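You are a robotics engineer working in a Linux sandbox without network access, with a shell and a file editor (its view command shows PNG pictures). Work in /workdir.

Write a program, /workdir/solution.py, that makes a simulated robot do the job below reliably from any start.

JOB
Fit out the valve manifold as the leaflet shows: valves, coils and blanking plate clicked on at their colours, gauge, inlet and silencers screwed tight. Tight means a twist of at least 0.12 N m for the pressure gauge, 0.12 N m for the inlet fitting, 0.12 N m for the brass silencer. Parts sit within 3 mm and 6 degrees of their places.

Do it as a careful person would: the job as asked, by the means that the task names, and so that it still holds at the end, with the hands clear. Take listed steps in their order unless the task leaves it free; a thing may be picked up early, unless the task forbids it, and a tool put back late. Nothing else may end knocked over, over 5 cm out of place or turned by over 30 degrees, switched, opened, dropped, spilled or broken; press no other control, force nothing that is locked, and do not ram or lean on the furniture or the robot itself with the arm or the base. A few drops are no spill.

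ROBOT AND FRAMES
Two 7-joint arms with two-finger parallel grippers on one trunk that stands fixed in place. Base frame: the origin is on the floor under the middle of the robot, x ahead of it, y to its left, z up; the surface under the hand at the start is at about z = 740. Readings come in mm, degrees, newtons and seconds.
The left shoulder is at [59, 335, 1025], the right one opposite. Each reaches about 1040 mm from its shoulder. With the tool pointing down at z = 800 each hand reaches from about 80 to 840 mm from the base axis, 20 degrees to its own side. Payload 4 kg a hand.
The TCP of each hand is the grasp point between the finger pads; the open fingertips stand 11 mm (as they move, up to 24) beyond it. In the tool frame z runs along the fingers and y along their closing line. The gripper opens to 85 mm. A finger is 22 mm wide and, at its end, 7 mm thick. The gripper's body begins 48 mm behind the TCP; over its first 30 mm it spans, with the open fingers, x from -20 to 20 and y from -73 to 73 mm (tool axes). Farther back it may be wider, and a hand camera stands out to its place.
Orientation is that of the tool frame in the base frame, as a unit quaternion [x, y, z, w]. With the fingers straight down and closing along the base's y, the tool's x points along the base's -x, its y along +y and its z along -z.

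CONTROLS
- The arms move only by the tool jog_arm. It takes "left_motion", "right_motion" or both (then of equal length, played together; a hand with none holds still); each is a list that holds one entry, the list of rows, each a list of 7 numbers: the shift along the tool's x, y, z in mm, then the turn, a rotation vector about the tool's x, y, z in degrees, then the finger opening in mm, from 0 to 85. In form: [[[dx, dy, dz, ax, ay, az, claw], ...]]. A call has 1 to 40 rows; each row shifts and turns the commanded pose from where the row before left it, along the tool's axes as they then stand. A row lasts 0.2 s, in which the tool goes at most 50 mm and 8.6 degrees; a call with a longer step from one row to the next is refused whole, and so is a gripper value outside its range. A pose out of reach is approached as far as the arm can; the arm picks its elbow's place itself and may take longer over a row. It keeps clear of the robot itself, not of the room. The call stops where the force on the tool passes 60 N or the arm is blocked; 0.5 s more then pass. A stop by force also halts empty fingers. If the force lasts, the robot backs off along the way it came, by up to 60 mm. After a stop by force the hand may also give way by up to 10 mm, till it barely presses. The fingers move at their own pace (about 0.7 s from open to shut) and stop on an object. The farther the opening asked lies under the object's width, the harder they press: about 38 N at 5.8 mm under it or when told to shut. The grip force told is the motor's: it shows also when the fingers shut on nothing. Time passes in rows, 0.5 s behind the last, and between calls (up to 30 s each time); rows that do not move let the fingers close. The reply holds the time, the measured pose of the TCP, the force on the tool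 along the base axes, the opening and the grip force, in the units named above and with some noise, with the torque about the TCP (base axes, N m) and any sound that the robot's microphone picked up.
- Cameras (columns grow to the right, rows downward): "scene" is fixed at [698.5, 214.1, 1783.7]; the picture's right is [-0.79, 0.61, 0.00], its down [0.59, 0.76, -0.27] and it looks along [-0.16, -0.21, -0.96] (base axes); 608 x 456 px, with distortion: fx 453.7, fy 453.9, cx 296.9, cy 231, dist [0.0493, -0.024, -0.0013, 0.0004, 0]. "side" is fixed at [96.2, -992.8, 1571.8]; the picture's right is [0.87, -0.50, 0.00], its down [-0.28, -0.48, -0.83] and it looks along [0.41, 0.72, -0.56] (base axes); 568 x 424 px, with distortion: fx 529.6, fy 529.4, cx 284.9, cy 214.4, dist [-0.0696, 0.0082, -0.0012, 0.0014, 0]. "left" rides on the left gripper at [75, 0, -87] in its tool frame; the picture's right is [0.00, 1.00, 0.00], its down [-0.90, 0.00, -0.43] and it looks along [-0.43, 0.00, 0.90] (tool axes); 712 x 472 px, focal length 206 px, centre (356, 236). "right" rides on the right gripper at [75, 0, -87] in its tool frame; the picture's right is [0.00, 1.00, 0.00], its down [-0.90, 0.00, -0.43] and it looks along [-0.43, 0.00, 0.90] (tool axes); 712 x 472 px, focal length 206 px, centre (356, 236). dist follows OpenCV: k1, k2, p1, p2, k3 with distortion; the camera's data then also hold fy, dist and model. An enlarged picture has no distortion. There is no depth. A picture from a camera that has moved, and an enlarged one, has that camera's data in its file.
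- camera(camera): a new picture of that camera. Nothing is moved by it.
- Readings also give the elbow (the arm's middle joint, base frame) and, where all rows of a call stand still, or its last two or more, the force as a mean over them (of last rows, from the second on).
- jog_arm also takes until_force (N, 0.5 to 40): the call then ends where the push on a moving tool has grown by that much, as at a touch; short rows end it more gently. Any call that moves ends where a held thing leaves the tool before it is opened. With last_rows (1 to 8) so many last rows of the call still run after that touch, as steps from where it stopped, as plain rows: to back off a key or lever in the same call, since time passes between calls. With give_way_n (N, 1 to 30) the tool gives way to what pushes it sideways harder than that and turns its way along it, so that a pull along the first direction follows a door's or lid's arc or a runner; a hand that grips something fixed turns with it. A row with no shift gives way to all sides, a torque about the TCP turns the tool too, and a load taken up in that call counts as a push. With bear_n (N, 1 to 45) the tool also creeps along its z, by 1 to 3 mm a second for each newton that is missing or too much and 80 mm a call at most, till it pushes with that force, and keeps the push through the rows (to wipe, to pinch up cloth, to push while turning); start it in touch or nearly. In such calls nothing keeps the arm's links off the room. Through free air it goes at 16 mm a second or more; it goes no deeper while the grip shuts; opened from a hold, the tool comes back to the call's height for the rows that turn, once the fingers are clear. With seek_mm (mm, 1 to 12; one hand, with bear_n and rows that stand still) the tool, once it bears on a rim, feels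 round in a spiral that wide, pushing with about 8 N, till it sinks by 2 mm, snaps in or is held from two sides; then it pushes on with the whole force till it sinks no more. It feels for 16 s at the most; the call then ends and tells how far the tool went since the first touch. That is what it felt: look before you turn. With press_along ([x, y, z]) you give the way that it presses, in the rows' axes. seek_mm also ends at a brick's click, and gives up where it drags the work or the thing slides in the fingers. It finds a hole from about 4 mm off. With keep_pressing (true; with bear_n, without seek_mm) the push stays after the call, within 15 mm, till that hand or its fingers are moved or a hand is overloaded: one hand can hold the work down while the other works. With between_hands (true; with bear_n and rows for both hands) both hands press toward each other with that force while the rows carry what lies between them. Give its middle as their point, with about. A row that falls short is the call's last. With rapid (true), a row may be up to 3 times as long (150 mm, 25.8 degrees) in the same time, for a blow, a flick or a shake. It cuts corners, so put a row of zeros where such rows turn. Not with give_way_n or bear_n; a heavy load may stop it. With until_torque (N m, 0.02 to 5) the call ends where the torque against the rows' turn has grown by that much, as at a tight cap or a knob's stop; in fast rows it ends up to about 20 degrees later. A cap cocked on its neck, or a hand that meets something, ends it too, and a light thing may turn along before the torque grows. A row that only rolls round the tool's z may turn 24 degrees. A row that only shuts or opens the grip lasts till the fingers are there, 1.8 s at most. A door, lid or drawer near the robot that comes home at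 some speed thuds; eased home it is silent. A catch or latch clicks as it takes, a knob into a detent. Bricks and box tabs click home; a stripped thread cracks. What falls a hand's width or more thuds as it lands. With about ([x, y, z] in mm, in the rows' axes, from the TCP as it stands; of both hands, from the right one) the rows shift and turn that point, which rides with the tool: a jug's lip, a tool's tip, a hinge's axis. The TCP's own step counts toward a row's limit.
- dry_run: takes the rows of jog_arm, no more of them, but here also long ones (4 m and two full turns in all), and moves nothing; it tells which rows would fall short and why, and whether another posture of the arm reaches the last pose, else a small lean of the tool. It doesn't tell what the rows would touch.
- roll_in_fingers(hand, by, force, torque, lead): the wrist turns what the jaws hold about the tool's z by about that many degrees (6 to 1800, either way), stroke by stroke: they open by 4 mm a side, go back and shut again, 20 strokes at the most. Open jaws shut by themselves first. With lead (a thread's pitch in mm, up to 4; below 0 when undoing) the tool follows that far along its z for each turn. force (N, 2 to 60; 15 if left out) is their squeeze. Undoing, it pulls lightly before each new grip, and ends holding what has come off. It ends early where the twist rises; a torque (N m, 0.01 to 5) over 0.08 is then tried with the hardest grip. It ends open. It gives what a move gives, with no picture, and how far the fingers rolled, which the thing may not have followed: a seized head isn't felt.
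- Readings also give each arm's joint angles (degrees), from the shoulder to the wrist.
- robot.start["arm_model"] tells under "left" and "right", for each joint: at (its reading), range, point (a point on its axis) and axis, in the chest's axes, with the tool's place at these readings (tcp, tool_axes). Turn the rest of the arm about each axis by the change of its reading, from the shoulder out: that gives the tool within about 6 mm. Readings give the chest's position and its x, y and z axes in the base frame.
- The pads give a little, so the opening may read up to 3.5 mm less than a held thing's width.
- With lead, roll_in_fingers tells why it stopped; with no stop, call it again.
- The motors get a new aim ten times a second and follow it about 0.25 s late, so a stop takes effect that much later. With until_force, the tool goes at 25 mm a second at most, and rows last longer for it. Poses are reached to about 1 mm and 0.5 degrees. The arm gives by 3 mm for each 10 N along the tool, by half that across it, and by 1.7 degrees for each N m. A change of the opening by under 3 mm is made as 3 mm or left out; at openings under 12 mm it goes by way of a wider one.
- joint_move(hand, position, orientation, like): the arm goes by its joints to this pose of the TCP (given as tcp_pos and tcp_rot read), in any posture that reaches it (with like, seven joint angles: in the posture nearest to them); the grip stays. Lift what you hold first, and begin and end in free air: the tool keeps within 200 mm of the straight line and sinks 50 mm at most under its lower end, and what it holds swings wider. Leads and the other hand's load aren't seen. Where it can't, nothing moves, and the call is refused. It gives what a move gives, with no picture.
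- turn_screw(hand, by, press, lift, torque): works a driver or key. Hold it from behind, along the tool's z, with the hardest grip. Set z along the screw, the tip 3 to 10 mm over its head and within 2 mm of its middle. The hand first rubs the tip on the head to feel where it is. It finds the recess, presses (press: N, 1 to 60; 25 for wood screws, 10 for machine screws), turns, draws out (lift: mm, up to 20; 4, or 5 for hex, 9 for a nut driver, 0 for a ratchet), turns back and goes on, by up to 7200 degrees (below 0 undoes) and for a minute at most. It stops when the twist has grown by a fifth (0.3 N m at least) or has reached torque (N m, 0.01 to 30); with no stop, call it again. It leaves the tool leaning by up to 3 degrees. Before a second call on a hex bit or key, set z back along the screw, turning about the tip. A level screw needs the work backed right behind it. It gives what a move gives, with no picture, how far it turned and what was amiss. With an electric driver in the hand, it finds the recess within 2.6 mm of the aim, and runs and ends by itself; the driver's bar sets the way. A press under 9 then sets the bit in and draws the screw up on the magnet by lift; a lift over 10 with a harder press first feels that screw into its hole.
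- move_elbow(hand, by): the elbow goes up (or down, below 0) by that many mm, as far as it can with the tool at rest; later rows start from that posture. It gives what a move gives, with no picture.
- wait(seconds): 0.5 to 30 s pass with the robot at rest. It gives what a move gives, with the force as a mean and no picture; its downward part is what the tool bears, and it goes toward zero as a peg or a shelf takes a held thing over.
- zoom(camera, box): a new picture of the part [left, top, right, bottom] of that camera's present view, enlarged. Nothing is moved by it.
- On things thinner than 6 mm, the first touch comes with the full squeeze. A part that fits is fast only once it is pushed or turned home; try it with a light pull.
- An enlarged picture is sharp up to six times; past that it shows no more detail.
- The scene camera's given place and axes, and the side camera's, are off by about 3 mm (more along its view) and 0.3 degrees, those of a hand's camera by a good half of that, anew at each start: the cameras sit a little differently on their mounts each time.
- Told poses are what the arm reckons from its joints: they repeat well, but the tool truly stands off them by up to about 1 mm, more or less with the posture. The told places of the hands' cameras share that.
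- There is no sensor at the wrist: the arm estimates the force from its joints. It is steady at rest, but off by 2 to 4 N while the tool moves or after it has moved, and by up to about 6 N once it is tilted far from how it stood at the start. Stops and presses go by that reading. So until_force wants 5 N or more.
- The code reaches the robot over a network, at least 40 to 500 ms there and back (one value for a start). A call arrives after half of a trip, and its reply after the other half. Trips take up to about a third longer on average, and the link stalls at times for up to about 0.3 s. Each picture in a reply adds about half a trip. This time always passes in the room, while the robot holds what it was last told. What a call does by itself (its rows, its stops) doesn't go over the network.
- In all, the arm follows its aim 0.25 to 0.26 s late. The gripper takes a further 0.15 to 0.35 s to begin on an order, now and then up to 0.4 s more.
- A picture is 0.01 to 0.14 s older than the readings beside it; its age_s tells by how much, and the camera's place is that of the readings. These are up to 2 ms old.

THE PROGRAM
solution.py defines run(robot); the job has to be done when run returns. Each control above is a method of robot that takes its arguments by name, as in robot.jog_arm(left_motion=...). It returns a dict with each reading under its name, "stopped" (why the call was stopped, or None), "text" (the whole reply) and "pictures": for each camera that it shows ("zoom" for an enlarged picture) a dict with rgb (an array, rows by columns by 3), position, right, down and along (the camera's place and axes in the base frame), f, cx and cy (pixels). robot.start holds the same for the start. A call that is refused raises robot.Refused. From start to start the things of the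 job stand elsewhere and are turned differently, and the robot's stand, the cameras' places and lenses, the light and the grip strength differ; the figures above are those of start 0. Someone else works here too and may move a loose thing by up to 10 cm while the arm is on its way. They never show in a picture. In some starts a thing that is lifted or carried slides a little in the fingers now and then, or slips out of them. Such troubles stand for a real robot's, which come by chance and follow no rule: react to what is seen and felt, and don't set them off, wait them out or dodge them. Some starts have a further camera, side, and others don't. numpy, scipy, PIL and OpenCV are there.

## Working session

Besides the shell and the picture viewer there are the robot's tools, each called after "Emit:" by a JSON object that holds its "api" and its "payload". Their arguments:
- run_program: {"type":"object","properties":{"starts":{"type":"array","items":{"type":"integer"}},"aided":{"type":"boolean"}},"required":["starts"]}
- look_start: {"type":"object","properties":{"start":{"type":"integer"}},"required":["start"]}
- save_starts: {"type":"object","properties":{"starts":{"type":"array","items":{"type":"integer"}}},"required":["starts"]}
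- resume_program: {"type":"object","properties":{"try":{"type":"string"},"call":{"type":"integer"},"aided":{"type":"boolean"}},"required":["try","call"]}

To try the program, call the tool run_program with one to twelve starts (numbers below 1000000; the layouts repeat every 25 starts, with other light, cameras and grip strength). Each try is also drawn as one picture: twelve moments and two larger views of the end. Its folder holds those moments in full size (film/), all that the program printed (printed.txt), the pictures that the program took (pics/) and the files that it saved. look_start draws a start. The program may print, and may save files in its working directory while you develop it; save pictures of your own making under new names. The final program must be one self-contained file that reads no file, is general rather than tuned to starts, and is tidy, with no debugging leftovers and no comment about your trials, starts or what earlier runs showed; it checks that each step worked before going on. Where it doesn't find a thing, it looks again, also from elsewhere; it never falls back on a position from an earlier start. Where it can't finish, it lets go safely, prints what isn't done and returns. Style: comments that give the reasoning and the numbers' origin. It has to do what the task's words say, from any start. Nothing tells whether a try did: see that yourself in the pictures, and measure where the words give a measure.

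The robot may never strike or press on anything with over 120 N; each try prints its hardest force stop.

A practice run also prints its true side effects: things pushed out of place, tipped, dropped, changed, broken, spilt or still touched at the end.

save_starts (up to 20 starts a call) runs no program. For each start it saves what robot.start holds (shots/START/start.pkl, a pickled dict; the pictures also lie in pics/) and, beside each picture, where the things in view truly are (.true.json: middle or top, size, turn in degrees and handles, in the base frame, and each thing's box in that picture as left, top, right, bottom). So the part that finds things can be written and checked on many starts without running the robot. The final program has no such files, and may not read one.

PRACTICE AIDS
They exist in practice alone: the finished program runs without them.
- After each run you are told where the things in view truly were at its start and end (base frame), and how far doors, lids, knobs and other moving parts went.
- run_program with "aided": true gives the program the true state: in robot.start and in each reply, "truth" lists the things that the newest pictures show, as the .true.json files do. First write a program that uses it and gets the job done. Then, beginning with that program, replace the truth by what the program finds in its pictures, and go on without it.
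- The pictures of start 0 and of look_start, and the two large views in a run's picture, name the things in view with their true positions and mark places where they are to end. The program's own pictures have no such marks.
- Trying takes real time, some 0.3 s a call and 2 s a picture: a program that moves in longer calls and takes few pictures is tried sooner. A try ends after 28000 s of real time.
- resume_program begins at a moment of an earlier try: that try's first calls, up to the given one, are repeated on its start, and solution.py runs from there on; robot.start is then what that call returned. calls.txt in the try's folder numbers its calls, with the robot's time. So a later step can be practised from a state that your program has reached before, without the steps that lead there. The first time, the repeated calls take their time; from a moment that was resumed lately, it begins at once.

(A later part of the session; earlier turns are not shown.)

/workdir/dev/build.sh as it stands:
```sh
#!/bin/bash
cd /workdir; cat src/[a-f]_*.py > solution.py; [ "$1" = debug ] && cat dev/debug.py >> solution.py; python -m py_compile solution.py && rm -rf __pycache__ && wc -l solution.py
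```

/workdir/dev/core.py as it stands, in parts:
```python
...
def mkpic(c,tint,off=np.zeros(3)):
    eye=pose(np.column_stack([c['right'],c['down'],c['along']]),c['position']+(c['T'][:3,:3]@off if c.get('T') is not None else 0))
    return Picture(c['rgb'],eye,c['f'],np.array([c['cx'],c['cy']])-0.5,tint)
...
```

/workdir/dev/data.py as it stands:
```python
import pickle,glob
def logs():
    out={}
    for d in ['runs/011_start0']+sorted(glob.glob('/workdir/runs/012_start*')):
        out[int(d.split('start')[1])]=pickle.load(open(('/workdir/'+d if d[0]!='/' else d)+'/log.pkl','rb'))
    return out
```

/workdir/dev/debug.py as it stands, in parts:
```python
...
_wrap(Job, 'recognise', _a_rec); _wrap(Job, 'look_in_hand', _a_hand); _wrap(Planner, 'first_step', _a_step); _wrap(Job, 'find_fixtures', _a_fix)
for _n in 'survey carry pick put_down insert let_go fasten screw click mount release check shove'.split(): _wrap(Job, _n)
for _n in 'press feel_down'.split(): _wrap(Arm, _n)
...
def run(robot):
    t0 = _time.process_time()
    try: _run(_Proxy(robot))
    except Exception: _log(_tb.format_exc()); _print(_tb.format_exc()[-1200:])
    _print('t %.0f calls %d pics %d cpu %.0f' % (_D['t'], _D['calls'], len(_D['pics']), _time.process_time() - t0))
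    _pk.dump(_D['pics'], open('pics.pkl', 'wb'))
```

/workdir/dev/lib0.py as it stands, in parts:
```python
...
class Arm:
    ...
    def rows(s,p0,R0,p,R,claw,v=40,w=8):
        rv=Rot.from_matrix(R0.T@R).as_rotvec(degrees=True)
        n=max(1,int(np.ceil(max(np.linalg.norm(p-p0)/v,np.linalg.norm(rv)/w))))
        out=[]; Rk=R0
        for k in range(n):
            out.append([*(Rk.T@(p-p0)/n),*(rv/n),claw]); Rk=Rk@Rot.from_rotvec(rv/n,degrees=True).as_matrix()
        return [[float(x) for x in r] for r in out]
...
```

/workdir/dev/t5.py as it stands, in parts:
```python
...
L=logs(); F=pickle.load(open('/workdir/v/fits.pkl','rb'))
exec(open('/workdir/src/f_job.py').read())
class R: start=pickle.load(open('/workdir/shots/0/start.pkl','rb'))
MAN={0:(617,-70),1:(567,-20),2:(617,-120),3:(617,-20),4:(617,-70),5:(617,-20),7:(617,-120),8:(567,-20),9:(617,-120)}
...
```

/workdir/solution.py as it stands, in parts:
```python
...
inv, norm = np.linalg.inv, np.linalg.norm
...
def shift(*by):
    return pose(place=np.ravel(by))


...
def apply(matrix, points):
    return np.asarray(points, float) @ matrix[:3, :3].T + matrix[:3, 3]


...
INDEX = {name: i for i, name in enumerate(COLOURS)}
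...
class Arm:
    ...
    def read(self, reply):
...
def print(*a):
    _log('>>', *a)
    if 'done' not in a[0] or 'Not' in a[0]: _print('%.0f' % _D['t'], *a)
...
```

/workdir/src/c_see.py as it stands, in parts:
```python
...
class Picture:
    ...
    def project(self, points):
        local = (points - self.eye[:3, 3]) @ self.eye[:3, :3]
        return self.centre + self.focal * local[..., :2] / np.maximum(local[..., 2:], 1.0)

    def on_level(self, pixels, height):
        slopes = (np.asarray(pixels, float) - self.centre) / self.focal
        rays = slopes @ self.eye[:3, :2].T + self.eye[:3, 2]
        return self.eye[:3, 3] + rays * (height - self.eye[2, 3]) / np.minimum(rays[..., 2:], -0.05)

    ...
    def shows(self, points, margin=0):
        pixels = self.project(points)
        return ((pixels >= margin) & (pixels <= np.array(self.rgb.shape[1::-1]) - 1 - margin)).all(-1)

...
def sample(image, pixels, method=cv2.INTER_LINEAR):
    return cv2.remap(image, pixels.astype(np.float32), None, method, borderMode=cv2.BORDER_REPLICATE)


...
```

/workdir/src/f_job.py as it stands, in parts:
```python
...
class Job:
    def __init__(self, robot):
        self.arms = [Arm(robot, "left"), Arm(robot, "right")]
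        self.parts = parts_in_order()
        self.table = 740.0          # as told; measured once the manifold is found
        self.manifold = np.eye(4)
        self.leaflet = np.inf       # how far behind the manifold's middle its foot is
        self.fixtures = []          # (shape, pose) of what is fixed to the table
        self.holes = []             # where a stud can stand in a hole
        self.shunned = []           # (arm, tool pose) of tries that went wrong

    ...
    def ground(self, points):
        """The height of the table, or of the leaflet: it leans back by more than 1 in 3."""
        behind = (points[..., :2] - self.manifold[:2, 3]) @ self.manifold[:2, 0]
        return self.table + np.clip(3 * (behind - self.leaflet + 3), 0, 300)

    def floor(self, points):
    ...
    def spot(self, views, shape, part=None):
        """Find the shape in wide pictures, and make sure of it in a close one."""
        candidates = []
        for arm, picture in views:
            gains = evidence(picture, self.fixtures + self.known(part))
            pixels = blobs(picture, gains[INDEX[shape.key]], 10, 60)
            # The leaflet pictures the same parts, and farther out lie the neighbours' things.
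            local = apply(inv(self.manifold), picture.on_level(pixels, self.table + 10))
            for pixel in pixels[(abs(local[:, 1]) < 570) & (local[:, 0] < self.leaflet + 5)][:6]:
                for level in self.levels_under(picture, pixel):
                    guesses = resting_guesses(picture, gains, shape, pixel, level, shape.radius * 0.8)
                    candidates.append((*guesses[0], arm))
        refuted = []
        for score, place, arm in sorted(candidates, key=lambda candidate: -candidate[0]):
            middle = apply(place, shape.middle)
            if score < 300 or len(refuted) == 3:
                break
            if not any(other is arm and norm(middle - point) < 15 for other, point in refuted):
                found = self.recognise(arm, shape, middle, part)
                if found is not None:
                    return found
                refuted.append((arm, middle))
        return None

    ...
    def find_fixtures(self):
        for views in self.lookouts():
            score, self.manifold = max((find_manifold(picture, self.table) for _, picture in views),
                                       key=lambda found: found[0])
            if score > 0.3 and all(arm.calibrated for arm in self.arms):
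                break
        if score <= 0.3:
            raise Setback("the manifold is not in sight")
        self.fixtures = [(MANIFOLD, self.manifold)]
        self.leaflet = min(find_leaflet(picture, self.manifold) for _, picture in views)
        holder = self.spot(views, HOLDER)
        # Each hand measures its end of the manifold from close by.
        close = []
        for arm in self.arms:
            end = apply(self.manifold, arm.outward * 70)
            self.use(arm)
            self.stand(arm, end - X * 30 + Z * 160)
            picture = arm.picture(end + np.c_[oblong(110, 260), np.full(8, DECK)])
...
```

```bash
        # The jaws centre and square the part; it can only slide and pivot between the pads.
        firm, loose = (1, 0.3, 1, 1, 2, 1), (4, 0.5, 4, 2, 15, 2)
        view = [arm.body()], arm.pose[:3, :3]
        best = judged_fit(picture, shape, expected, firm, *view, 3)
        for drop, pivot in product((0, 5, 10), (0, 15, -15)):
            start = shift(0, 0, -drop) @ arm.pose @ about(Z * 10, turn(Y * pivot)) @ step.held
            slid = judged_fit(picture, shape, start, loose, *view, 5)
            if slid.score > best.score + 0.06:
                best = slid
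        # Only its label tells the plate's front from its back.
        if shape is PLATE and judged_fit(picture, shape, best.place @ turn(Z * 180), firm, *view, 3
                                         ).score > best.score:
            raise Setback("it is the wrong way round")
        if best.quality < 0.35:
            raise Setback("it doesn't sit in the fingers as it should")
        step.held = inv(arm.pose) @ best.place
        return picture

    # ---- moving

    def stand(self, arm, place, splay=18):
        """Bring the empty hand there, pointing down and turned by `splay` off the wrist's limit."""
        away = place - arm.shoulder
        heading = np.degrees(np.arctan2(away[1], away[0])) + splay * arm.outward[1]
        target = shift(place) @ turn(Z * heading) @ DOWN
        if gap(arm.pose, target)[0] > 3:
            arm.travel(target, self.floor)
        arm.grip(OPEN)

    def park(self, arm):
        self.stand(arm, X * 400 + arm.outward * 480 + Z * (self.table + 320), splay=70)

    def use(self, arm):
        for other in self.arms:
            if other is not arm:
                self.park(other)

    def approach(self, arm, tool, opening):
        """Lower the empty fingers to that pose."""
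        arm.claw = min(opening, OPEN)
        arm.travel(tool, self.floor)
        if arm.feel_down(tool) > 3:
            raise Setback("the fingers met something on the way down")
        arm.settle(tool, within=0.8)

    def carry(self, part):
        """Take the part one step on: to its seat, or to a spot from where that can be done."""
        relief = self.relief(part)
        goal = shift(0, 0, part.proud) @ self.seat(part)
        planner = Planner(self.arms, relief, part.shape, goal, self.shunned)
        step = planner.first_step(part.place)
        for _ in range(3):
            if step is None:
                return self.shove(part)
            with self.risking(step.arm, step.tool):
                self.use(step.arm)
                step.arm.travel(step.tool, self.floor)
                self.look_at(step.arm, part)
            if self.seated(part):
                return None
            looked, step = step, planner.first_step(part.place, like=step)
            if step and step.arm is looked.arm and np.less(gap(looked.tool, step.tool), (15, 25)).all():
                break
        else:
            raise Setback("it doesn't look the same twice")
        part.place, part.turned, part.clicked = None, 0.0, False
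        with self.risking(step.arm, step.tool):
            self.pick(step)
        with self.risking(step.arm, step.target @ inv(step.held)):
            try:
                return (self.insert if step.final else self.put_down)(part, step, relief)
            except Setback:
                self.let_go(step, relief)
                raise

    @contextmanager
    def risking(self, arm, tool):
        """Remember this pose if what is done there goes wrong, so as to try another one."""
        try:
            yield
        except Setback:
            self.shunned.append((arm, tool))
            raise

    def shove(self, part):
        arm, start, end = plan_shove(self.arms, self.relief(part), self.relief(), part.shape,
                                     part.place, self.shunned)
        self.shunned.append((arm, start))
        self.use(arm)
        arm.travel(start, self.floor)
        part.place = None
        self.approach(arm, start, 3)
        arm.follow([end], pace=5, until_force=10)
        arm.nudge(unit((start - end)[:3, 3]) * 3)

    def pick(self, step):
        arm = step.arm
        self.approach(arm, step.tool, step.width + step.slack)
        arm.grip(0)
        # The pads give up to 3.5 mm, and a hexagon may roll from its corners onto its flats.
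        if not step.width - 6 < arm.width < step.width + 2.5:
            arm.grip(step.width + step.slack)
            raise Setback("the fingers did not close on it")

    @staticmethod
    def tool_for(part, step, target):
        """The tool pose that brings the held part to the target; a round one turns least."""
        place = step.arm.pose @ step.held
        if part.shape.sides > 1:
            target = pose((swing(place[:3, 2], target[:3, 2]) @ place)[:3, :3], target[:3, 3])
        return target @ inv(step.held)

    def fly(self, part, step):
        step.arm.travel(step.target @ inv(step.held), self.floor, apply(step.held, part.shape.corners))

    @staticmethod
    def release(step, relief):
        arm = step.arm
        roomy = relief.admits(shift(0, 0, 2) @ arm.pose[None], step.width, ROOMY)[0]
        arm.grip(step.width + (ROOMY if roomy else TIGHT))
        arm.nudge(Z * 45, pace=15)

    def put_down(self, part, step, relief):
        arm = step.arm
        self.fly(part, step)
        self.look_in_hand(part, step)
        # If it has slid up in the fingers, they meet the table first and it drops the rest.
        tools = np.array([shift(0, 0, lift) for lift in range(8)]) @ self.tool_for(part, step, step.target)
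        free = relief.admits(shift(0, 0, 1) @ tools, step.width, TIGHT)
        if not free.any():
            raise Setback("held like this it can't be laid down")
        tool = tools[np.argmax(free)]
        arm.follow([shift(0, 0, arm.pose[2, 3] - tool[2, 3]) @ tool])
        if arm.feel_down(shift(0, 0, 0.3) @ tool) > 4:
            raise Setback("something is on the spot where it was to be put")
        place = arm.pose @ step.held
        self.release(step, relief)
        levelled = swing(place[:3, :3] @ step.target[2, :3], Z) @ place
        part.place = pose(levelled[:3, :3], (*place[:2, 3], step.target[2, 3]))

    def insert(self, part, step, relief):
        arm = step.arm
        base = part.base or Part("manifold", MANIFOLD, (0, 0, 0), 0, 0)
        self.fly(part, step)
        seat = self.seat(part)
        for _ in range(3):
            if arm.feel_down(shift(0, 0, part.entry + 22) @ self.tool_for(part, step, seat)) > 3:
                raise Setback("something is over its seat")
            # Part and seat are measured in one picture, so the arm's own errors drop out.
            around = seat[:3, 3] + np.c_[oblong(*((80, 30) if part.base else (100, 90))), np.zeros(8)]
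            picture = self.look_in_hand(part, step, [around])
            covers = [arm.body(), (part.shape, arm.pose @ step.held), *self.known(base)]
            found, quality = fit(picture, base.shape, self.seat(base), (1.5, 1.5, 1, 0, 0, 0.2), covers,
                                 reach=3)
            if quality > 0.28:
                seat = found @ shift(np.subtract(part.seat, base.seat))
            tool = self.tool_for(part, step, seat)
            if not relief.admits(shift(0, 0, part.proud + 2) @ tool[None], step.width, TIGHT)[0]:
                raise Setback("held like this it can't be put in")
            arm.settle(shift(0, 0, part.entry + 2.5) @ tool)
            # 14 N slide it down a chamfer, but not through the fingers.
            depth = arm.pose[2, 3] - tool[2, 3] - part.proud
            if arm.press(14, depth + 0.5) > depth - 2.5:
                break
            arm.nudge(Z * (tool[2, 3] + part.entry + 24 - arm.pose[2, 3]), pace=10)
        else:
            raise Setback("it doesn't go in")
        self.release(step, relief)
        part.clicked = arm.clicked
        part.place = pose((tool @ step.held)[:3, :3], self.seat(part)[:3, 3] + Z * part.proud)

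    def let_go(self, step, relief):
        """Set whatever the hand holds down on a bare spot, as it is, and draw back."""
        arm = step.arm
        if arm.claw == 0 and arm.width > 5:
            # How the part hangs is not known, so all within 45 mm of the fingertips is kept clear.
            load = Z * tip(arm.width) + 45 * np.r_[np.eye(3), -np.eye(3)]
            for spot in sorted(relief.free_spots(45), key=lambda spot: norm(spot - arm.pose[:3, 3])):
                with suppress(Setback):
                    arm.travel(pose(arm.pose[:3, :3], spot + Z * 25), self.floor, load)
                    break
            arm.feel_down(shift(0, 0, self.table + 15 - arm.pose[2, 3]) @ arm.pose)
            arm.nudge(Z * 1.5)
        arm.grip(max(arm.width, step.width) + ROOMY)
        arm.nudge(Z * 45, pace=15)

    # ---- fastening

    def fastening_pose(self, part, arms):
        """The easiest arm and upright tool pose for screwing or pressing the seated part."""
        place = part.place
        if part.spanner:
            point, opening, axis, turns = Z * part.spanner[0], part.spanner[1], Y, range(0, 360, 60)
            frame = swing(place[:3, 2], Z) @ place
        else:
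            (point, axis), opening, turns, frame = part.thumb, 13, (0, 180), self.manifold
        tools = [pose(frame[:3, :3], place[:3, 3]) @ shift(point) @ turn(Z * angle)
                 @ pose(np.c_[np.cross(axis, -Z), axis, -Z]) @ shift(0, 0, -tip(opening)) for angle in turns]

        def cost(option):
            arm, tool = option
            distance, angle = gap(arm.pose, tool)
            return arm.strain(tool) + penalty(self.shunned, arm, tool) + distance / 3000 + angle / 1000

        return min(product(arms, tools), key=cost)

    def fasten(self, part):
        """Look at the part from above, then screw it tight or press it home."""
        arm, tool = self.fastening_pose(part, self.arms)
        with self.risking(arm, tool):
            self.use(arm)
            arm.travel(tool, self.floor)
            self.look_at(arm, part)
            if not self.seated(part):
                raise Setback("it is not in its seat")
            (self.screw if part.spanner else self.click)(part, *self.fastening_pose(part, [arm]))
        part.place = pose(part.place[:3, :3], self.seat(part)[:3, 3])
        part.fast = True

    def screw(self, part, arm, tool):
        def roll(by, **options):
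            reply = arm.call("roll_in_fingers", hand=arm.side, by=by, force=15,
                             lead=PITCH * float(np.sign(by)), **options)
            part.turned += np.sign(by) * abs(reply["fingers rolled"])
            return reply["stopped"]

        self.approach(arm, tool, part.spanner[1] + 12)
        # A call ends after some strokes without a stop; the thread takes three turns.
        stopped = roll(1800, torque=TIGHTENING) or roll(1800, torque=TIGHTENING) or roll(720, torque=TIGHTENING)
        tight = "torque asked" in str(stopped)
        jammed = tight and part.turned * PITCH / 360 < part.proud - 1.5
        if jammed:
            roll(-int(part.turned) - 90)
            part.turned = 0.0
            arm.grip(part.spanner[1] + 12)
        arm.nudge(Z * 45, pace=15)
        if jammed or not tight:
            raise Setback("it jammed before it was down" if jammed else "it did not come tight")

    def click(self, part, arm, tool):
        if not part.clicked:
            self.approach(arm, shift(0, 0, 4) @ tool, 13)
            arm.press(CLICK_FORCE, 10)
            arm.nudge(Z * 45, pace=15)
            if not arm.clicked:
                raise Setback("it did not click")

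    # ---- the whole

    def mount(self, part):
        self.shunned = []
        for _ in range(TRIES):
            try:
                if part.place is None:
                    self.survey()
                if part.place is None:
                    print(f"{part.name}: nowhere in sight")
                    return
                if self.seated(part):
                    self.fasten(part)
                    print(f"{part.name}: done")
                    return
                self.carry(part)
            except Setback as setback:
                print(f"{part.name}: {setback}")

    def work(self):
        self.find_fixtures()
        # A second round takes up what was left over, as the table is emptier by then.
        for part in self.parts * 2:
            if not part.fast and (part.base is None or part.base.fast):
                self.mount(part)


def run(robot):
    job = Job(robot)
    try:
        job.work()
    except Setback as setback:
        print(f"Stopped: {setback}")
    for arm in job.arms:
        with suppress(Setback):
            job.park(arm)
    missing = [part.name for part in job.parts if not part.fast]
    print("Not done: " + ", ".join(missing) if missing else "The manifold is fitted out.")
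EOF
python - <<'EOF'
s=open('/workdir/src/a_head.py').read()
s=s.replace("from dataclasses","from collections import namedtuple\nfrom contextlib import contextmanager, suppress\nfrom dataclasses")
open('/workdir/src/a_head.py','w').write(s)
s=open('/workdir/src/c_see.py').read()
s=s.replace('''def blobs(''','''Found = namedtuple("Found", "place quality score")


def judged_fit(picture, shape, place, spread, covers=(), axes=np.eye(3), reach=4.0):
    """A fit, scored by outline and colours together: about 1.2 to 1.8 for the right thing."""
    place, quality = fit(picture, shape, place, spread, covers, axes, reach)
    return Found(place, quality, quality + agreement(picture, shape, place, covers))


def blobs(''')
s=s.replace("found = [(0.0, None)]","found = [(0.0, np.eye(4))]")
s+='''

def find_leaflet(picture, manifold):
    """How far behind the manifold's middle the first long white streak is; endless if none."""
    white = np.uint8(picture.suits[INDEX["white"]] > picture.suits[INDEX["table"]] + 0.05)
    # Laid out in the manifold's frame, 2 mm to a cell, the leaflet's margins run along the rows.
    cells = np.stack(np.meshgrid(range(100, 350, 2), range(-200, 200, 2), 0, indexing="ij"), -1)[:, :, 0]
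    points = apply(manifold, cells)
    laid = sample(white, picture.project(points), cv2.INTER_NEAREST) * picture.shows(points)
    streaks = cv2.erode(laid, np.ones((1, 51), np.uint8), borderValue=0)
    return cells[streaks > 0][:, 0].astype(float).min(initial=np.inf)
'''
open('/workdir/src/c_see.py','w').write(s)
s=open('/workdir/dev/debug.py').read()
s=s.replace("""         [apply(p, s.corners)[:, 0].min() for s, p in self.keep_out])""","""         self.leaflet)""")
s=s.replace("""def _a_step(self, s, *a, **k):
""","""def _a_step(self, s, *a, **k):
    if s is None: return _log('-> no step')
""")
s=s.replace("for _n in 'travel press feel_down'.split(): _wrap(Arm, _n)","""for _n in 'press feel_down'.split(): _wrap(Arm, _n)
def _a_travel(self, r, *a, **k):
    _log('posture', self.side[0], 'elbow off %.0f' % norm(self.elbow - self.posture(self.pose)[0]), 'dy %.0f' % ((self.elbow - self.posture(self.pose)[0]) @ self.outward), 'roll err %.0f' % (self.joints[6] * self.outward[1] - self.wrist_angles(self.pose)[1]), self.joints.round().astype(int))
_wrap(Arm, 'travel', _a_travel)""")
s=s.replace("""                     *(['J', np.array(rep[side + '_joint angles']).round().astype(int)] if len(rows) > 4 else []))""","""                     )""")
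open('/workdir/dev/debug.py','w').write(s)
s=open('/workdir/dev/lg.py').read()
s=s.replace("'carry','mount')","'carry','mount','posture')").replace("' roll ' in body or","'. roll ' in body or '. move' in body or")
open('/workdir/dev/lg.py','w').write(s)
s=open('/workdir/dev/t5.py').read()
import re
s=re.sub(r"    J.keep_out=.*\n","    J.leaflet=215\n",s)
s=s.replace("except Setback as e: line+=' FAIL'; break","except Setback as e: line+=' FAIL'; break\n            if s is None or (p.shape is SILENCER and _==0):\n                t1=time.time(); a,b,c=plan_shove(J.arms,J.relief(p),J.relief(),p.shape,p.place,[]); line+=' shove %s %s>%s %.0fs'%(a.side,b[:3,3].round(),c[:3,3].round(),time.time()-t1)\n                if s is None: break")
open('/workdir/dev/t5.py','w').write(s)
EOF
dev/build.sh debug; python dev/t5.py 0 8
cat > dev/t10.py <<'EOF'
import sys; sys.path.insert(0,'/workdir/dev')
from core import *
from data import logs
MAN={0:(617,-70),1:(567,-20),2:(617,-120),3:(617,-20),4:(617,-70),5:(617,-20),7:(617,-120),8:(567,-20),9:(617,-120)}
for n,L in logs().items():
    print(n,[find_leaflet(mkpic(c,np.median(c['rgb'].reshape(-1,3),axis=0)),shift(*MAN[n],740)) for k,c in L.items() if k.startswith('survey')])
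EOF
python dev/t10.py
```

```text
1554 solution.py
0 rear silencer  shove left [639. 159. 774.]>[592. 146. 774.] 0s | l w24+8 c0.10 22v>22v st 0.0,0.0 @451,69 | l w24+16 c0.10 45v>52^ st 0.0,0.0
0 front silencer shove left [599. 297. 774.]>[551. 297. 774.] 0s | l w13+8 c0.99 15^>15^ st 0.3,0.0 @451,69 | l w24+16 c0.10 45v>52^ st 0.0,0.0
0 inlet fitting  | r w25+16 c0.10 45v>45^ st 0.1,0.0
0 pressure gauge | l w40+16 c0.00  0 > 0  st 0.0,0.0
0 red valve      | l w64+8 c0.15 37^>52v st 0.0,0.0 @450,0 | r w64+16 c0.00  0 > 0  st 0.0,0.0
0 yellow valve   | r w64+16 c0.05 38v>52^ st 0.3,0.0
0 green valve    | l w64+16 c0.05 30^>30^ st 0.0,0.0 @415,-215 | r w64+16 c0.05 38v>52^ st 0.0,0.0
0 blanking plate | r w64+16 c0.05 23^>22^ st 0.0,0.0
0 red coil       | r w24+16 c0.00  0 > 0  st 0.0,0.0
0 yellow coil    | r w24+16 c0.00  0 > 0  st 0.0,0.0
0 green coil     | r w24+16 c0.00  0 > 0  st 0.0,0.0
time 12.80223035812378
8 rear silencer  shove right [374. 126. 769.]>[374. 174. 769.] 1s | r w24+16 c0.00 15v>15v st 0.1,0.0 @409,-171 | r w24+16 c0.10 45v>52^ st 0.0,0.0
8 front silencer shove left [554. 216. 779.]>[507. 203. 779.] 0s | l w24+16 c0.10 30v>30v st 0.0,0.0 @409,-208 | l w24+16 c0.10 45v>52^ st 0.0,0.0
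8 inlet fitting  | r w25+16 c0.05 38v>52^ st 0.0,0.0
8 pressure gauge | l w40+16 c0.00  0 > 0  st 0.0,0.0
8 red valve      | r w64+16 c0.00 22v>23v st 0.1,0.0 @405,-164 | r w64+16 c0.05 37v>52^ st 0.0,0.0
8 yellow valve   | r w64+16 c0.10 37v>52^ st 0.7,0.0
8 green valve    | l w35+16 c0.40 15^>15^ st 0.0,0.0 @415,35 | r w64+16 c0.05 37v>52^ st 0.0,0.0
8 blanking plate | r w64+16 c0.00  0 > 0  st 0.3,0.0
8 red coil       | r w24+16 c0.00  7^> 8^ st 0.0,0.0
8 yellow coil    | r w24+16 c0.00  0 > 0  st 0.0,0.0
8 green coil     | r w24+16 c0.00  8^> 8^ st 0.0,0.0
time 11.289599418640137
0 [np.float64(224.0), np.float64(224.0)]
1 [np.float64(216.0), np.float64(214.0)]
2 [np.float64(226.0), np.float64(226.0)]
3 [np.float64(216.0), np.float64(216.0)]
4 [np.float64(212.0), np.float64(210.0)]
5 [np.float64(204.0), np.float64(202.0)]
7 [np.float64(226.0), np.float64(224.0)]
8 [np.float64(226.0), np.float64(226.0)]
9 [np.float64(230.0), np.float64(224.0)]
```

```bash
cd /workdir; python - <<'EOF'
s=open('/workdir/src/c_see.py').read()
i=s.index("def find_leaflet")
s=s[:i]+'''def find_leaflet(pictures, manifold):
    """The leaflet's foot and its two sides in the manifold's frame, by its long white streaks."""
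    # Laid out in that frame, 2 mm to a cell, the streaks run along the rows.
    cells = np.array([[(x, y, 0.0) for y in range(-400, 400, 2)] for x in range(100, 350, 2)])
    points, white = apply(manifold, cells), np.zeros(cells.shape[:2], np.uint8)
    for picture in pictures:
        paper = np.uint8(picture.suits[INDEX["white"]] > picture.suits[INDEX["table"]] + 0.05)
        white |= sample(paper, picture.project(points), cv2.INTER_NEAREST) * picture.shows(points)
    streaks = cells[cv2.morphologyEx(white, cv2.MORPH_OPEN, np.ones((1, 51), np.uint8), borderValue=0) > 0]
    if not len(streaks):
        return NO_LEAFLET
    return streaks[:, 0].min(), streaks[:, 1].min(), streaks[:, 1].max()
'''
s=s.replace('''def find_leaflet''','''NO_LEAFLET = (np.inf, 0, 0)


def find_leaflet''')
open('/workdir/src/c_see.py','w').write(s)
s=open('/workdir/src/f_job.py').read()
s=s.replace("""        self.leaflet = np.inf       # how far behind the manifold's middle its foot is
""","""        self.leaflet = NO_LEAFLET
""")
s=s.replace("""        behind = (points[..., :2] - self.manifold[:2, 3]) @ self.manifold[:2, 0]
        return self.table + np.clip(3 * (behind - self.leaflet + 3), 0, 300)
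""","""        local = (points[..., :2] - self.manifold[:2, 3]) @ self.manifold[:2, :2]
        foot, right, left = self.leaflet
        beside = np.maximum(np.maximum(right - local[..., 1], local[..., 1] - left) - 50, 0)
        return self.table + np.clip(3 * (local[..., 0] - foot + 3) - 10 * beside, 0, 300)
""")
s=s.replace("""            local = apply(inv(self.manifold), picture.on_level(pixels, self.table + 10))
            for pixel in pixels[(abs(local[:, 1]) < 570) & (local[:, 0] < self.leaflet + 5)][:6]:
""","""            points = picture.on_level(pixels, self.table + 10)
            local = apply(inv(self.manifold), points)
            ours = (self.ground(points) < self.table + 20) & (abs(local[:, :2]) < (330, 570)).all(1)
            for pixel in pixels[ours][:6]:
""")
s=s.replace("self.leaflet = min(find_leaflet(picture, self.manifold) for _, picture in views)","self.leaflet = find_leaflet([picture for _, picture in views], self.manifold)")
open('/workdir/src/f_job.py','w').write(s)
s=open('/workdir/dev/t10.py').read()
s=s[:s.index("    print(n,")]+"    print(n,np.array(find_leaflet([mkpic(c,np.median(c['rgb'].reshape(-1,3),axis=0)) for k,c in L.items() if k.startswith('survey')],shift(*MAN[n],740))))\n"
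open('/workdir/dev/t10.py','w').write(s)
EOF
sed -i 's/J.leaflet=215/J.leaflet=(215,-220,200)/' dev/t5.py; python dev/t10.py; dev/build.sh debug; python -m pyflakes solution.py 2>&1 | head
```

```text
0 [ 224. -254.  260.]
1 [ 214. -330.  308.]
2 [ 226. -220.  254.]
3 [ 216. -282.  244.]
4 [ 210. -252.  276.]
5 [ 202. -294.  258.]
7 [ 224. -224.  248.]
8 [ 226. -310.  302.]
9 [ 132. -224.  246.]
1564 solution.py
python3.13: No module named pyflakes
```

```bash
cd /workdir; python - <<'EOF'
s=open('/workdir/src/c_see.py').read()
s=s.replace("""        white |= sample(paper, picture.project(points), cv2.INTER_NEAREST) * picture.shows(points)
    streaks = cells[cv2.morphologyEx(white, cv2.MORPH_OPEN, np.ones((1, 51), np.uint8), borderValue=0) > 0]
""","""        laid = sample(paper, picture.project(points), cv2.INTER_NEAREST) * picture.shows(points)
        white |= cv2.morphologyEx(laid, cv2.MORPH_OPEN, np.ones((1, 61), np.uint8), borderValue=0)
    streaks = cells[white > 0]
""")
open('/workdir/src/c_see.py','w').write(s)
EOF
python dev/t10.py; dev/build.sh debug
```

```text
0 [ 224. -250.  232.]
1 [ 214. -330.  308.]
2 [ 226. -220.  230.]
3 [ 216. -264.  206.]
4 [ 210. -240.  276.]
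5 [ 204. -294.  258.]
7 [ 224. -218.  244.]
8 [ 226. -310.  302.]
9 [ 224. -216.  240.]
1565 solution.py
```

Emit:
{"api": "run_program", "payload": {"starts": [0,2,3,8], "aided": true}}

```text
start 0: the program ran to its end; ended at 104 s after 54 calls; force stops 0; side effects: vt silencer is still touched; picture: runs/015_start0/film.png
truly, at the start (base frame, mm): inlet fitting middle [432.0, -21.0, 751.0], turned -83.0 degrees; pressure gauge middle [676.0, 354.0, 759.0], turned -153.0 degrees; brass silencer middle [564.0, 297.0, 750.0], turned -23.0 degrees; brass silencer middle [605.0, 150.0, 750.0], turned -73.0 degrees; red valve middle [723.0, -58.0, 751.0], turned 90.0 degrees; yellow valve middle [750.0, -290.0, 751.0], turned -101.0 degrees; green valve middle [773.0, 123.0, 751.0], turned 113.0 degrees; blanking plate middle [773.0, -187.0, 748.0], turned 133.0 degrees; red coil middle [652.0, -306.0, 753.0], turned 173.0 degrees; yellow coil middle [519.0, -240.0, 753.0], turned 19.0 degrees; green coil middle [625.0, -366.0, 753.0], turned -122.0 degrees; rod end middle [547.0, 515.0, 748.0], turned -90.0 degrees; rod end middle [617.0, 515.0, 748.0], turned -90.0 degrees
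truly, at the end (base frame, mm): inlet fitting middle [432.0, -21.0, 751.0], turned -83.0 degrees; pressure gauge middle [676.0, 354.0, 759.0], turned -153.0 degrees; brass silencer middle [564.0, 297.0, 750.0], turned -23.0 degrees; brass silencer middle [470.0, 82.0, 752.0], turned -55.0 degrees; red valve middle [723.0, -58.0, 751.0], turned 90.0 degrees; yellow valve middle [750.0, -290.0, 751.0], turned -101.0 degrees; green valve middle [773.0, 123.0, 751.0], turned 113.0 degrees; blanking plate middle [773.0, -187.0, 748.0], turned 133.0 degrees; red coil middle [652.0, -306.0, 753.0], turned 173.0 degrees; yellow coil middle [519.0, -240.0, 753.0], turned 19.0 degrees; green coil middle [625.0, -366.0, 753.0], turned -122.0 degrees
Traceback (most recent call last):
  File "solution.py", line 1562, in run
    try: _run(_Proxy(robot))
         ~~~~^^^^^^^^^^^^^^^
  File "solution.py", line 1453, in run
    job.work()
    ~~~~~~~~^^
  File "solution.py", line 1447, in work
    self.mount(part)
    ~~~~~~~~~~^^^^^^
  File "solution.py", line 1528, in g
    r = f(self, *a, **k)
  File "solution.py", line 1438, in mount
    self.carry(part)
    ~~~~~~~~~~^^^^^^
  File "solution.py", line 1528, in g
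    r = f(self, *a, **k)
  File "solution.py", line 1246, in carry
    return (self.insert if step.final else self.put_down)(part, step, relief)
           ~~~~~~~~~~~~~~~~~~~~~~~~~~~~~~~~~~~~~~~~~~~~~~^^^^^^^^^^^^^^^^^^^^
  File "solution.py", line 1528, in g
    r = f(self, *a, **k)
  File "solution.py", line 1312, in put_down
    self.release(step, relief)
    ~~~~~~~~~~~~^^^^^^^^^^^^^^
  File "solution.py", line 1528, in g
    r = f(self, *a, **k)
TypeError: Job.release() takes 2 positional arguments but 3 were given

t 104 calls 54 pics 24 cpu 40

start 2: the program ran to its end; ended at 104 s after 56 calls; force stops 0; side effects: vt silencer is still touched; picture: runs/015_start2/film.png
truly, at the start (base frame, mm): inlet fitting middle [663.0, 283.0, 751.0], turned 154.0 degrees; pressure gauge middle [635.0, 116.0, 759.0], turned -113.0 degrees; brass silencer middle [473.0, 167.0, 750.0], turned -178.0 degrees; brass silencer middle [518.0, 63.0, 750.0], turned 52.0 degrees; red valve middle [742.0, -99.0, 751.0], turned -102.0 degrees; yellow valve middle [694.0, -361.0, 751.0], turned 16.0 degrees; green valve middle [772.0, 4.0, 751.0], turned 54.0 degrees; blanking plate middle [732.0, -187.0, 748.0], turned 169.0 degrees; red coil middle [539.0, -311.0, 753.0], turned -113.0 degrees; yellow coil middle [413.0, -352.0, 753.0], turned 93.0 degrees; green coil middle [586.0, -542.0, 753.0], turned 151.0 degrees
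truly, at the end (base frame, mm): inlet fitting middle [663.0, 283.0, 751.0], turned 154.0 degrees; pressure gauge middle [635.0, 116.0, 759.0], turned -113.0 degrees; brass silencer middle [473.0, 167.0, 750.0], turned -178.0 degrees; brass silencer middle [450.0, 0.0, 751.0], turned -61.0 degrees; red valve middle [742.0, -99.0, 751.0], turned -102.0 degrees; yellow valve middle [694.0, -361.0, 751.0], turned 16.0 degrees; green valve middle [772.0, 4.0, 751.0], turned 54.0 degrees; blanking plate middle [732.0, -187.0, 748.0], turned 169.0 degrees; red coil middle [539.0, -311.0, 753.0], turned -113.0 degrees; yellow coil middle [413.0, -352.0, 753.0], turned 93.0 degrees; green coil middle [586.0, -542.0, 753.0], turned 151.0 degrees
Traceback (most recent call last):
  File "solution.py", line 1562, in run
    try: _run(_Proxy(robot))
         ~~~~^^^^^^^^^^^^^^^
  File "solution.py", line 1453, in run
    job.work()
    ~~~~~~~~^^
  File "solution.py", line 1447, in work
    self.mount(part)
    ~~~~~~~~~~^^^^^^
  File "solution.py", line 1528, in g
    r = f(self, *a, **k)
  File "solution.py", line 1438, in mount
    self.carry(part)
    ~~~~~~~~~~^^^^^^
  File "solution.py", line 1528, in g
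    r = f(self, *a, **k)
  File "solution.py", line 1246, in carry
    return (self.insert if step.final else self.put_down)(part, step, relief)
           ~~~~~~~~~~~~~~~~~~~~~~~~~~~~~~~~~~~~~~~~~~~~~~^^^^^^^^^^^^^^^^^^^^
  File "solution.py", line 1528, in g
    r = f(self, *a, **k)
  File "solution.py", line 1312, in put_down
    self.release(step, relief)
    ~~~~~~~~~~~~^^^^^^^^^^^^^^
  File "solution.py", line 1528, in g
    r = f(self, *a, **k)
TypeError: Job.release() takes 2 positional arguments but 3 were given

t 104 calls 56 pics 24 cpu 30

start 3: the program ran to its end; ended at 166 s after 86 calls; force stops 0; side effects: vt silencer is still touched; picture: runs/015_start3/film.png
truly, at the start (base frame, mm): inlet fitting middle [491.0, 39.0, 751.0], turned -90.0 degrees; pressure gauge middle [700.0, 316.0, 759.0], turned 137.0 degrees; brass silencer middle [416.0, 231.0, 750.0], turned 1.0 degrees; brass silencer middle [564.0, 212.0, 750.0], turned -27.0 degrees; red valve middle [716.0, 35.0, 751.0], turned -19.0 degrees; yellow valve middle [765.0, -145.0, 751.0], turned 97.0 degrees; green valve middle [757.0, 197.0, 751.0], turned -52.0 degrees; blanking plate middle [760.0, -56.0, 748.0], turned -66.0 degrees; red coil middle [526.0, -114.0, 753.0], turned -135.0 degrees; yellow coil middle [434.0, -207.0, 753.0], turned -135.0 degrees; green coil middle [680.0, -341.0, 753.0], turned -32.0 degrees
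truly, at the end (base frame, mm): inlet fitting middle [491.0, 39.0, 751.0], turned -90.0 degrees; pressure gauge middle [700.0, 316.0, 759.0], turned 137.0 degrees; brass silencer middle [416.0, 231.0, 750.0], turned 1.0 degrees; brass silencer middle [643.0, -168.0, 785.0], turned -90.0 degrees; red valve middle [716.0, 35.0, 751.0], turned -19.0 degrees; yellow valve middle [765.0, -145.0, 751.0], turned 97.0 degrees; green valve middle [757.0, 197.0, 751.0], turned -52.0 degrees; blanking plate middle [760.0, -56.0, 748.0], turned -66.0 degrees; red coil middle [526.0, -114.0, 753.0], turned -135.0 degrees; yellow coil middle [434.0, -207.0, 753.0], turned -135.0 degrees; green coil middle [680.0, -341.0, 753.0], turned -32.0 degrees; leaflet middle [929.0, -44.0, 873.0], turned -89.0 degrees; rod end middle [547.0, 565.0, 748.0], turned -90.0 degrees; blue cap middle [547.0, 640.0, 745.0], turned -90.0 degrees; rod end middle [617.0, 565.0, 748.0], turned -90.0 degrees; blue cap middle [627.0, 640.0, 745.0], turned -90.0 degrees
Traceback (most recent call last):
  File "solution.py", line 1562, in run
    try: _run(_Proxy(robot))
         ~~~~^^^^^^^^^^^^^^^
  File "solution.py", line 1453, in run
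    job.work()
    ~~~~~~~~^^
  File "solution.py", line 1447, in work
    self.mount(part)
    ~~~~~~~~~~^^^^^^
  File "solution.py", line 1528, in g
    r = f(self, *a, **k)
  File "solution.py", line 1438, in mount
    self.carry(part)
    ~~~~~~~~~~^^^^^^
  File "solution.py", line 1528, in g
    r = f(self, *a, **k)
  File "solution.py", line 1246, in carry
    return (self.insert if step.final else self.put_down)(part, step, relief)
           ~~~~~~~~~~~~~~~~~~~~~~~~~~~~~~~~~~~~~~~~~~~~~~^^^^^^^^^^^^^^^^^^^^
  File "solution.py", line 1528, in g
    r = f(self, *a, **k)
  File "solution.py", line 1343, in insert
    self.release(step, relief)
    ~~~~~~~~~~~~^^^^^^^^^^^^^^
  File "solution.py", line 1528, in g
    r = f(self, *a, **k)
TypeError: Job.release() takes 2 positional arguments but 3 were given

t 166 calls 86 pics 37 cpu 74

start 8: the program ran to its end; ended at 113 s after 56 calls; force stops 0; side effects: vt silencer is still touched; picture: runs/015_start8/film.png
truly, at the start (base frame, mm): inlet fitting middle [711.0, 14.0, 751.0], turned -104.0 degrees; pressure gauge middle [665.0, 262.0, 759.0], turned 67.0 degrees; brass silencer middle [373.0, 162.0, 750.0], turned 110.0 degrees; brass silencer middle [518.0, 206.0, 750.0], turned -96.0 degrees; red valve middle [729.0, -101.0, 751.0], turned -49.0 degrees; yellow valve middle [694.0, -208.0, 751.0], turned 172.0 degrees; green valve middle [716.0, 117.0, 751.0], turned -108.0 degrees; blanking plate middle [702.0, -64.0, 748.0], turned 116.0 degrees; red coil middle [471.0, -286.0, 753.0], turned 21.0 degrees; yellow coil middle [448.0, -94.0, 753.0], turned -54.0 degrees; green coil middle [435.0, -378.0, 753.0], turned 178.0 degrees; leaflet middle [886.0, -20.0, 873.0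], turned -90.0 degrees
truly, at the end (base frame, mm): inlet fitting middle [711.0, 14.0, 751.0], turned -104.0 degrees; pressure gauge middle [665.0, 262.0, 759.0], turned 67.0 degrees; brass silencer middle [432.0, -192.0, 751.0], turned -64.0 degrees; brass silencer middle [518.0, 206.0, 750.0], turned -96.0 degrees; red valve middle [729.0, -101.0, 751.0], turned -49.0 degrees; yellow valve middle [694.0, -208.0, 751.0], turned 172.0 degrees; green valve middle [716.0, 117.0, 751.0], turned -108.0 degrees; blanking plate middle [702.0, -64.0, 748.0], turned 116.0 degrees; red coil middle [471.0, -286.0, 753.0], turned 21.0 degrees; yellow coil middle [448.0, -94.0, 753.0], turned -54.0 degrees; green coil middle [435.0, -378.0, 753.0], turned 178.0 degrees; rod end middle [497.0, 565.0, 748.0], turned -90.0 degrees; rod end middle [567.0, 565.0, 748.0], turned -90.0 degrees; blue cap middle [497.0, 640.0, 745.0], turned -90.0 degrees; blue cap middle [577.0, 640.0, 745.0], turned -90.0 degrees; rod end middle [637.0, 565.0, 748.0], turned -90.0 degrees
Traceback (most recent call last):
  File "solution.py", line 1562, in run
    try: _run(_Proxy(robot))
         ~~~~^^^^^^^^^^^^^^^
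  File "solution.py", line 1453, in run
    job.work()
    ~~~~~~~~^^
  File "solution.py", line 1447, in work
    self.mount(part)
    ~~~~~~~~~~^^^^^^
  File "solution.py", line 1528, in g
    r = f(self, *a, **k)
  File "solution.py", line 1438, in mount
    self.carry(part)
    ~~~~~~~~~~^^^^^^
  File "solution.py", line 1528, in g
    r = f(self, *a, **k)
  File "solution.py", line 1246, in carry
    return (self.insert if step.final else self.put_down)(part, step, relief)
           ~~~~~~~~~~~~~~~~~~~~~~~~~~~~~~~~~~~~~~~~~~~~~~^^^^^^^^^^^^^^^^^^^^
  File "solution.py", line 1528, in g
    r = f(self, *a, **k)
  File "solution.py", line 1312, in put_down
    self.release(step, relief)
    ~~~~~~~~~~~~^^^^^^^^^^^^^^
  File "solution.py", line 1528, in g
    r = f(self, *a, **k)
TypeError: Job.release() takes 2 positional arguments but 3 were given

t 113 calls 56 pics 24 cpu 37
```

```bash
cd /workdir; sed -i "s/click mount release check shove/click mount shove/" dev/debug.py; sed -i 's/_print(_tb.format_exc()\[-1200:\])/_print(_tb.format_exc()[-300:])/' dev/debug.py; dev/build.sh debug; python dev/lg.py 015_start3 0 200 1 | grep -v 'fit base' | cut -c1-150 | head -50; grep -h posture runs/015*/log.txt | sed 's/.*posture//' | sort -k4 -n | tail -8; grep -h 'dry\|NONE' runs/015*/log.txt | cut -c1-170
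```

```text
1565 solution.py
== 015_start3
5 #11 -> near [596.1 280.7 748.2] [596.4 280.8 738.7] z[0 0 100] x[100 0 0] o000
26 #21 -> manifold [617.1 -19.7 739.6] z[0 0 100] x[100 0 0] [0. -0. -0.] ['[596.4 280.8 739.6] z[0 0 100] x[100 0 0]'] [array([-0.8, -0.6, 0.7]), arr
26 #21 survey
33 #29 -> near [715.6 35.5 750.6] [686.9 37.9 750.7] z[99 -12 0] x[-12 -99 0] ERR [-0.3 -0.6 -0.3] truth tilt 90 yaw -19.0 o001
33 #30 -> near [764.9 -142. 750.6] [774.1 -169.9 750.2] z[-33 94 0] x[94 33 0] ERR [-0.4 2.5 -0.8] truth tilt 90 yaw 97.0 o002
33 #31 -> near [758.3 197.3 750.6] [735.6 215.5 750.5] z[77 -64 0] x[-64 -77 0] ERR [0.8 -0.2 -0.5] truth tilt 90 yaw -52.0 o003
33 #32 -> near [415.9 231.9 749.9] [394.9 231.3 752.7] z[99 2 -14] x[-2 100 0] ERR [0.2 0.7 -0.3] truth tilt 98 yaw 1.0 o004
33 #33 -> near [564. 212.9 749.9] [544.7 222.3 752.8] z[88 -45 -14] x[45 89 0] ERR [-0.3 0.7 -0.2] truth tilt 98 yaw -27.0 o005
33 #34 -> near [526.3 -111.8 752.6] [526.1 -111.9 739.4] z[0 0 100] x[100 -7 0] ERR [0.1 2.1 -0.6] truth tilt 0 yaw -135.0 o006
33 #35 -> near [433.4 -207.1 752.6] [433.8 -207.6 739.6] z[0 0 100] x[100 -1 0] ERR [-0.2 -0.6 -0.4] truth tilt 0 yaw -135.0 o007
33 #36 -> near [679.1 -341.5 752.6] [679.5 -341.3 739.5] z[0 0 100] x[99 15 0] ERR [-0.5 -0.3 -0.5] truth tilt 0 yaw -32.0 o008
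33 #37 -> near [759.3 -53. 747.6] [759.3 -53.8 739.2] z[0 0 100] x[91 40 0] ERR [-0.7 2.2 -0.8] truth tilt 0 yaw -66.0 o009
33 #38 -> near [698.7 316.3 759.1] [698.8 316.7 739.5] z[0 0 100] x[100 6 0] ERR [-1.2 0.7 -0. ] truth tilt 0 yaw 137.0 o010
33 #39 -> near [490.6 40.4 750.6] [490.5 56.1 750.6] z[0 -100 0] x[100 0 0] ERR [-0.5 0.6 -0.4] truth tilt 90 yaw -90.0 o011
33 #39 -> no step
33 #39 shove rear silencer
89 #48 survey
102 #57 -> near [714.6 35.9 750.6] [687. 38. 750.6] z[99 -12 0] x[-12 -99 0] ERR [-0.3 -0.4 -0.4] truth tilt 90 yaw -19.0 o012
102 #58 -> near [765.2 -143.3 750.6] [774.2 -170.4 750.2] z[-33 94 0] x[94 33 0] ERR [-0.3 2. -0.8] truth tilt 90 yaw 97.0 o013
102 #59 -> near [756.9 198.6 750.6] [734.4 216.2 750.2] z[77 -64 0] x[-64 -77 0] ERR [-0.3 0.7 -0.8] truth tilt 90 yaw -52.0 o014
102 #60 -> near [415.8 231.9 749.9] [394.8 231.2 752.7] z[99 2 -14] x[-2 100 0] ERR [0. 0.7 -0.3] truth tilt 98 yaw 1.0 o015
102 #61 -> near [526.5 218.9 749.9] [518.3 238.4 752.8] z[39 -91 -14] x[92 39 0] ERR [-0.4 0.8 -0.2] truth tilt 98 yaw -67.0 o016
102 #62 -> near [525.8 -112.9 752.6] [526. -112.3 739.4] z[0 0 100] x[100 -9 0] ERR [0. 1.7 -0.6] truth tilt 0 yaw -135.0 o017
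102 #63 -> near [433.6 -206.7 752.6] [434. -207.3 739.6] z[0 0 100] x[100 -3 0] ERR [0. -0.3 -0.4] truth tilt 0 yaw -135.0 o018
102 #64 -> near [679.7 -341.1 752.6] [679.5 -340.9 739.5] z[0 0 100] x[99 11 0] ERR [-0.5 0.1 -0.5] truth tilt 0 yaw -32.0 o019
102 #65 -> near [758.7 -54. 747.6] [759.4 -54.1 739.3] z[0 0 100] x[91 40 0] ERR [-0.6 1.9 -0.7] truth tilt 0 yaw -66.0 o020
102 #66 -> near [699. 316.9 759.1] [698.9 316.6 739.5] z[0 0 100] x[100 1 0] ERR [-1.1 0.6 -0. ] truth tilt 0 yaw 137.0 o021
102 #67 -> near [491. 40.3 750.6] [490.7 56.2 750.6] z[0 -100 0] x[100 0 0] ERR [-0.3 0.7 -0.4] truth tilt 90 yaw -90.0 o022
102 #67 -> right w 16.6 16 final tool [536.6 195. 767. ] z[-28 66 -70] x[-27 65 71] to [643. -188.3 807.3] z[0 79 -61] x[0 -61 -79]
143 #72 -> near [526.6 218.8 749.8] [518.5 236.4 752.5] z[38 -91 -14] x[92 39 0] ERR [-0.3 -1.3 -0.5] truth tilt 98 yaw -67.0 o023
143 #72 -> right w 16.6 16 final tool [536.8 192.9 766.7] z[-28 66 -70] x[-27 65 71] to [643. -188.3 807.3] z[0 79 -61] x[0 -61 -79]
161 #82 -> [641.7 -168.6 788.7] z[2 0 100] x[-100 0 2] held [23.8 1. 43.9] z[-79 -2 -61] x[-2 100 -1] ERR [-0.8 0.4 0.2] truth tilt 1 yaw -91.0 o024
  File "solution.py", line 1562, in run
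    try: _run(_Proxy(robot))
         ~~~~^^^^^^^^^^^^^^^
  File "solution.py", line 1453, in run
    job.work()
    ~~~~~~~~^^
  File "solution.py", line 1447, in work
    self.mount(part)
    ~~~~~~~~~~^^^^^^
  File "solution.py", line 1528, in g
    r = f(self, *a, **k)
  File "solution.py", line 1438, in mount
    self.carry(part)
    ~~~~~~~~~~^^^^^^
  File "solution.py", line 1528, in g
    r = f(self, *a, **k)
  File "solution.py", line 1246, in carry
 l elbow off 108 dy -104 roll err 21 [-34   9 -12  94   2  77 109]
 l elbow off 109 dy -105 roll err 21 [-34   9 -11  94   2  77 109]
 l elbow off 115 dy -107 roll err 28 [ 30  43  16  84 -12  52 -27]
 l elbow off 120 dy -99 roll err 31 [ 46  36  18  98 -14  49 -51]
 l elbow off 127 dy -122 roll err 25 [-17   9   8  94  -2  77 113]
 l elbow off 128 dy -109 roll err 30 [ 43  43  22  86 -19  55 -67]
 r elbow off 136 dy 98 roll err 21 [-15  56 -68  76  52  80 127]
 l elbow off 177 dy -154 roll err 40 [ 52  46  38  87 -32  59 -57]
```

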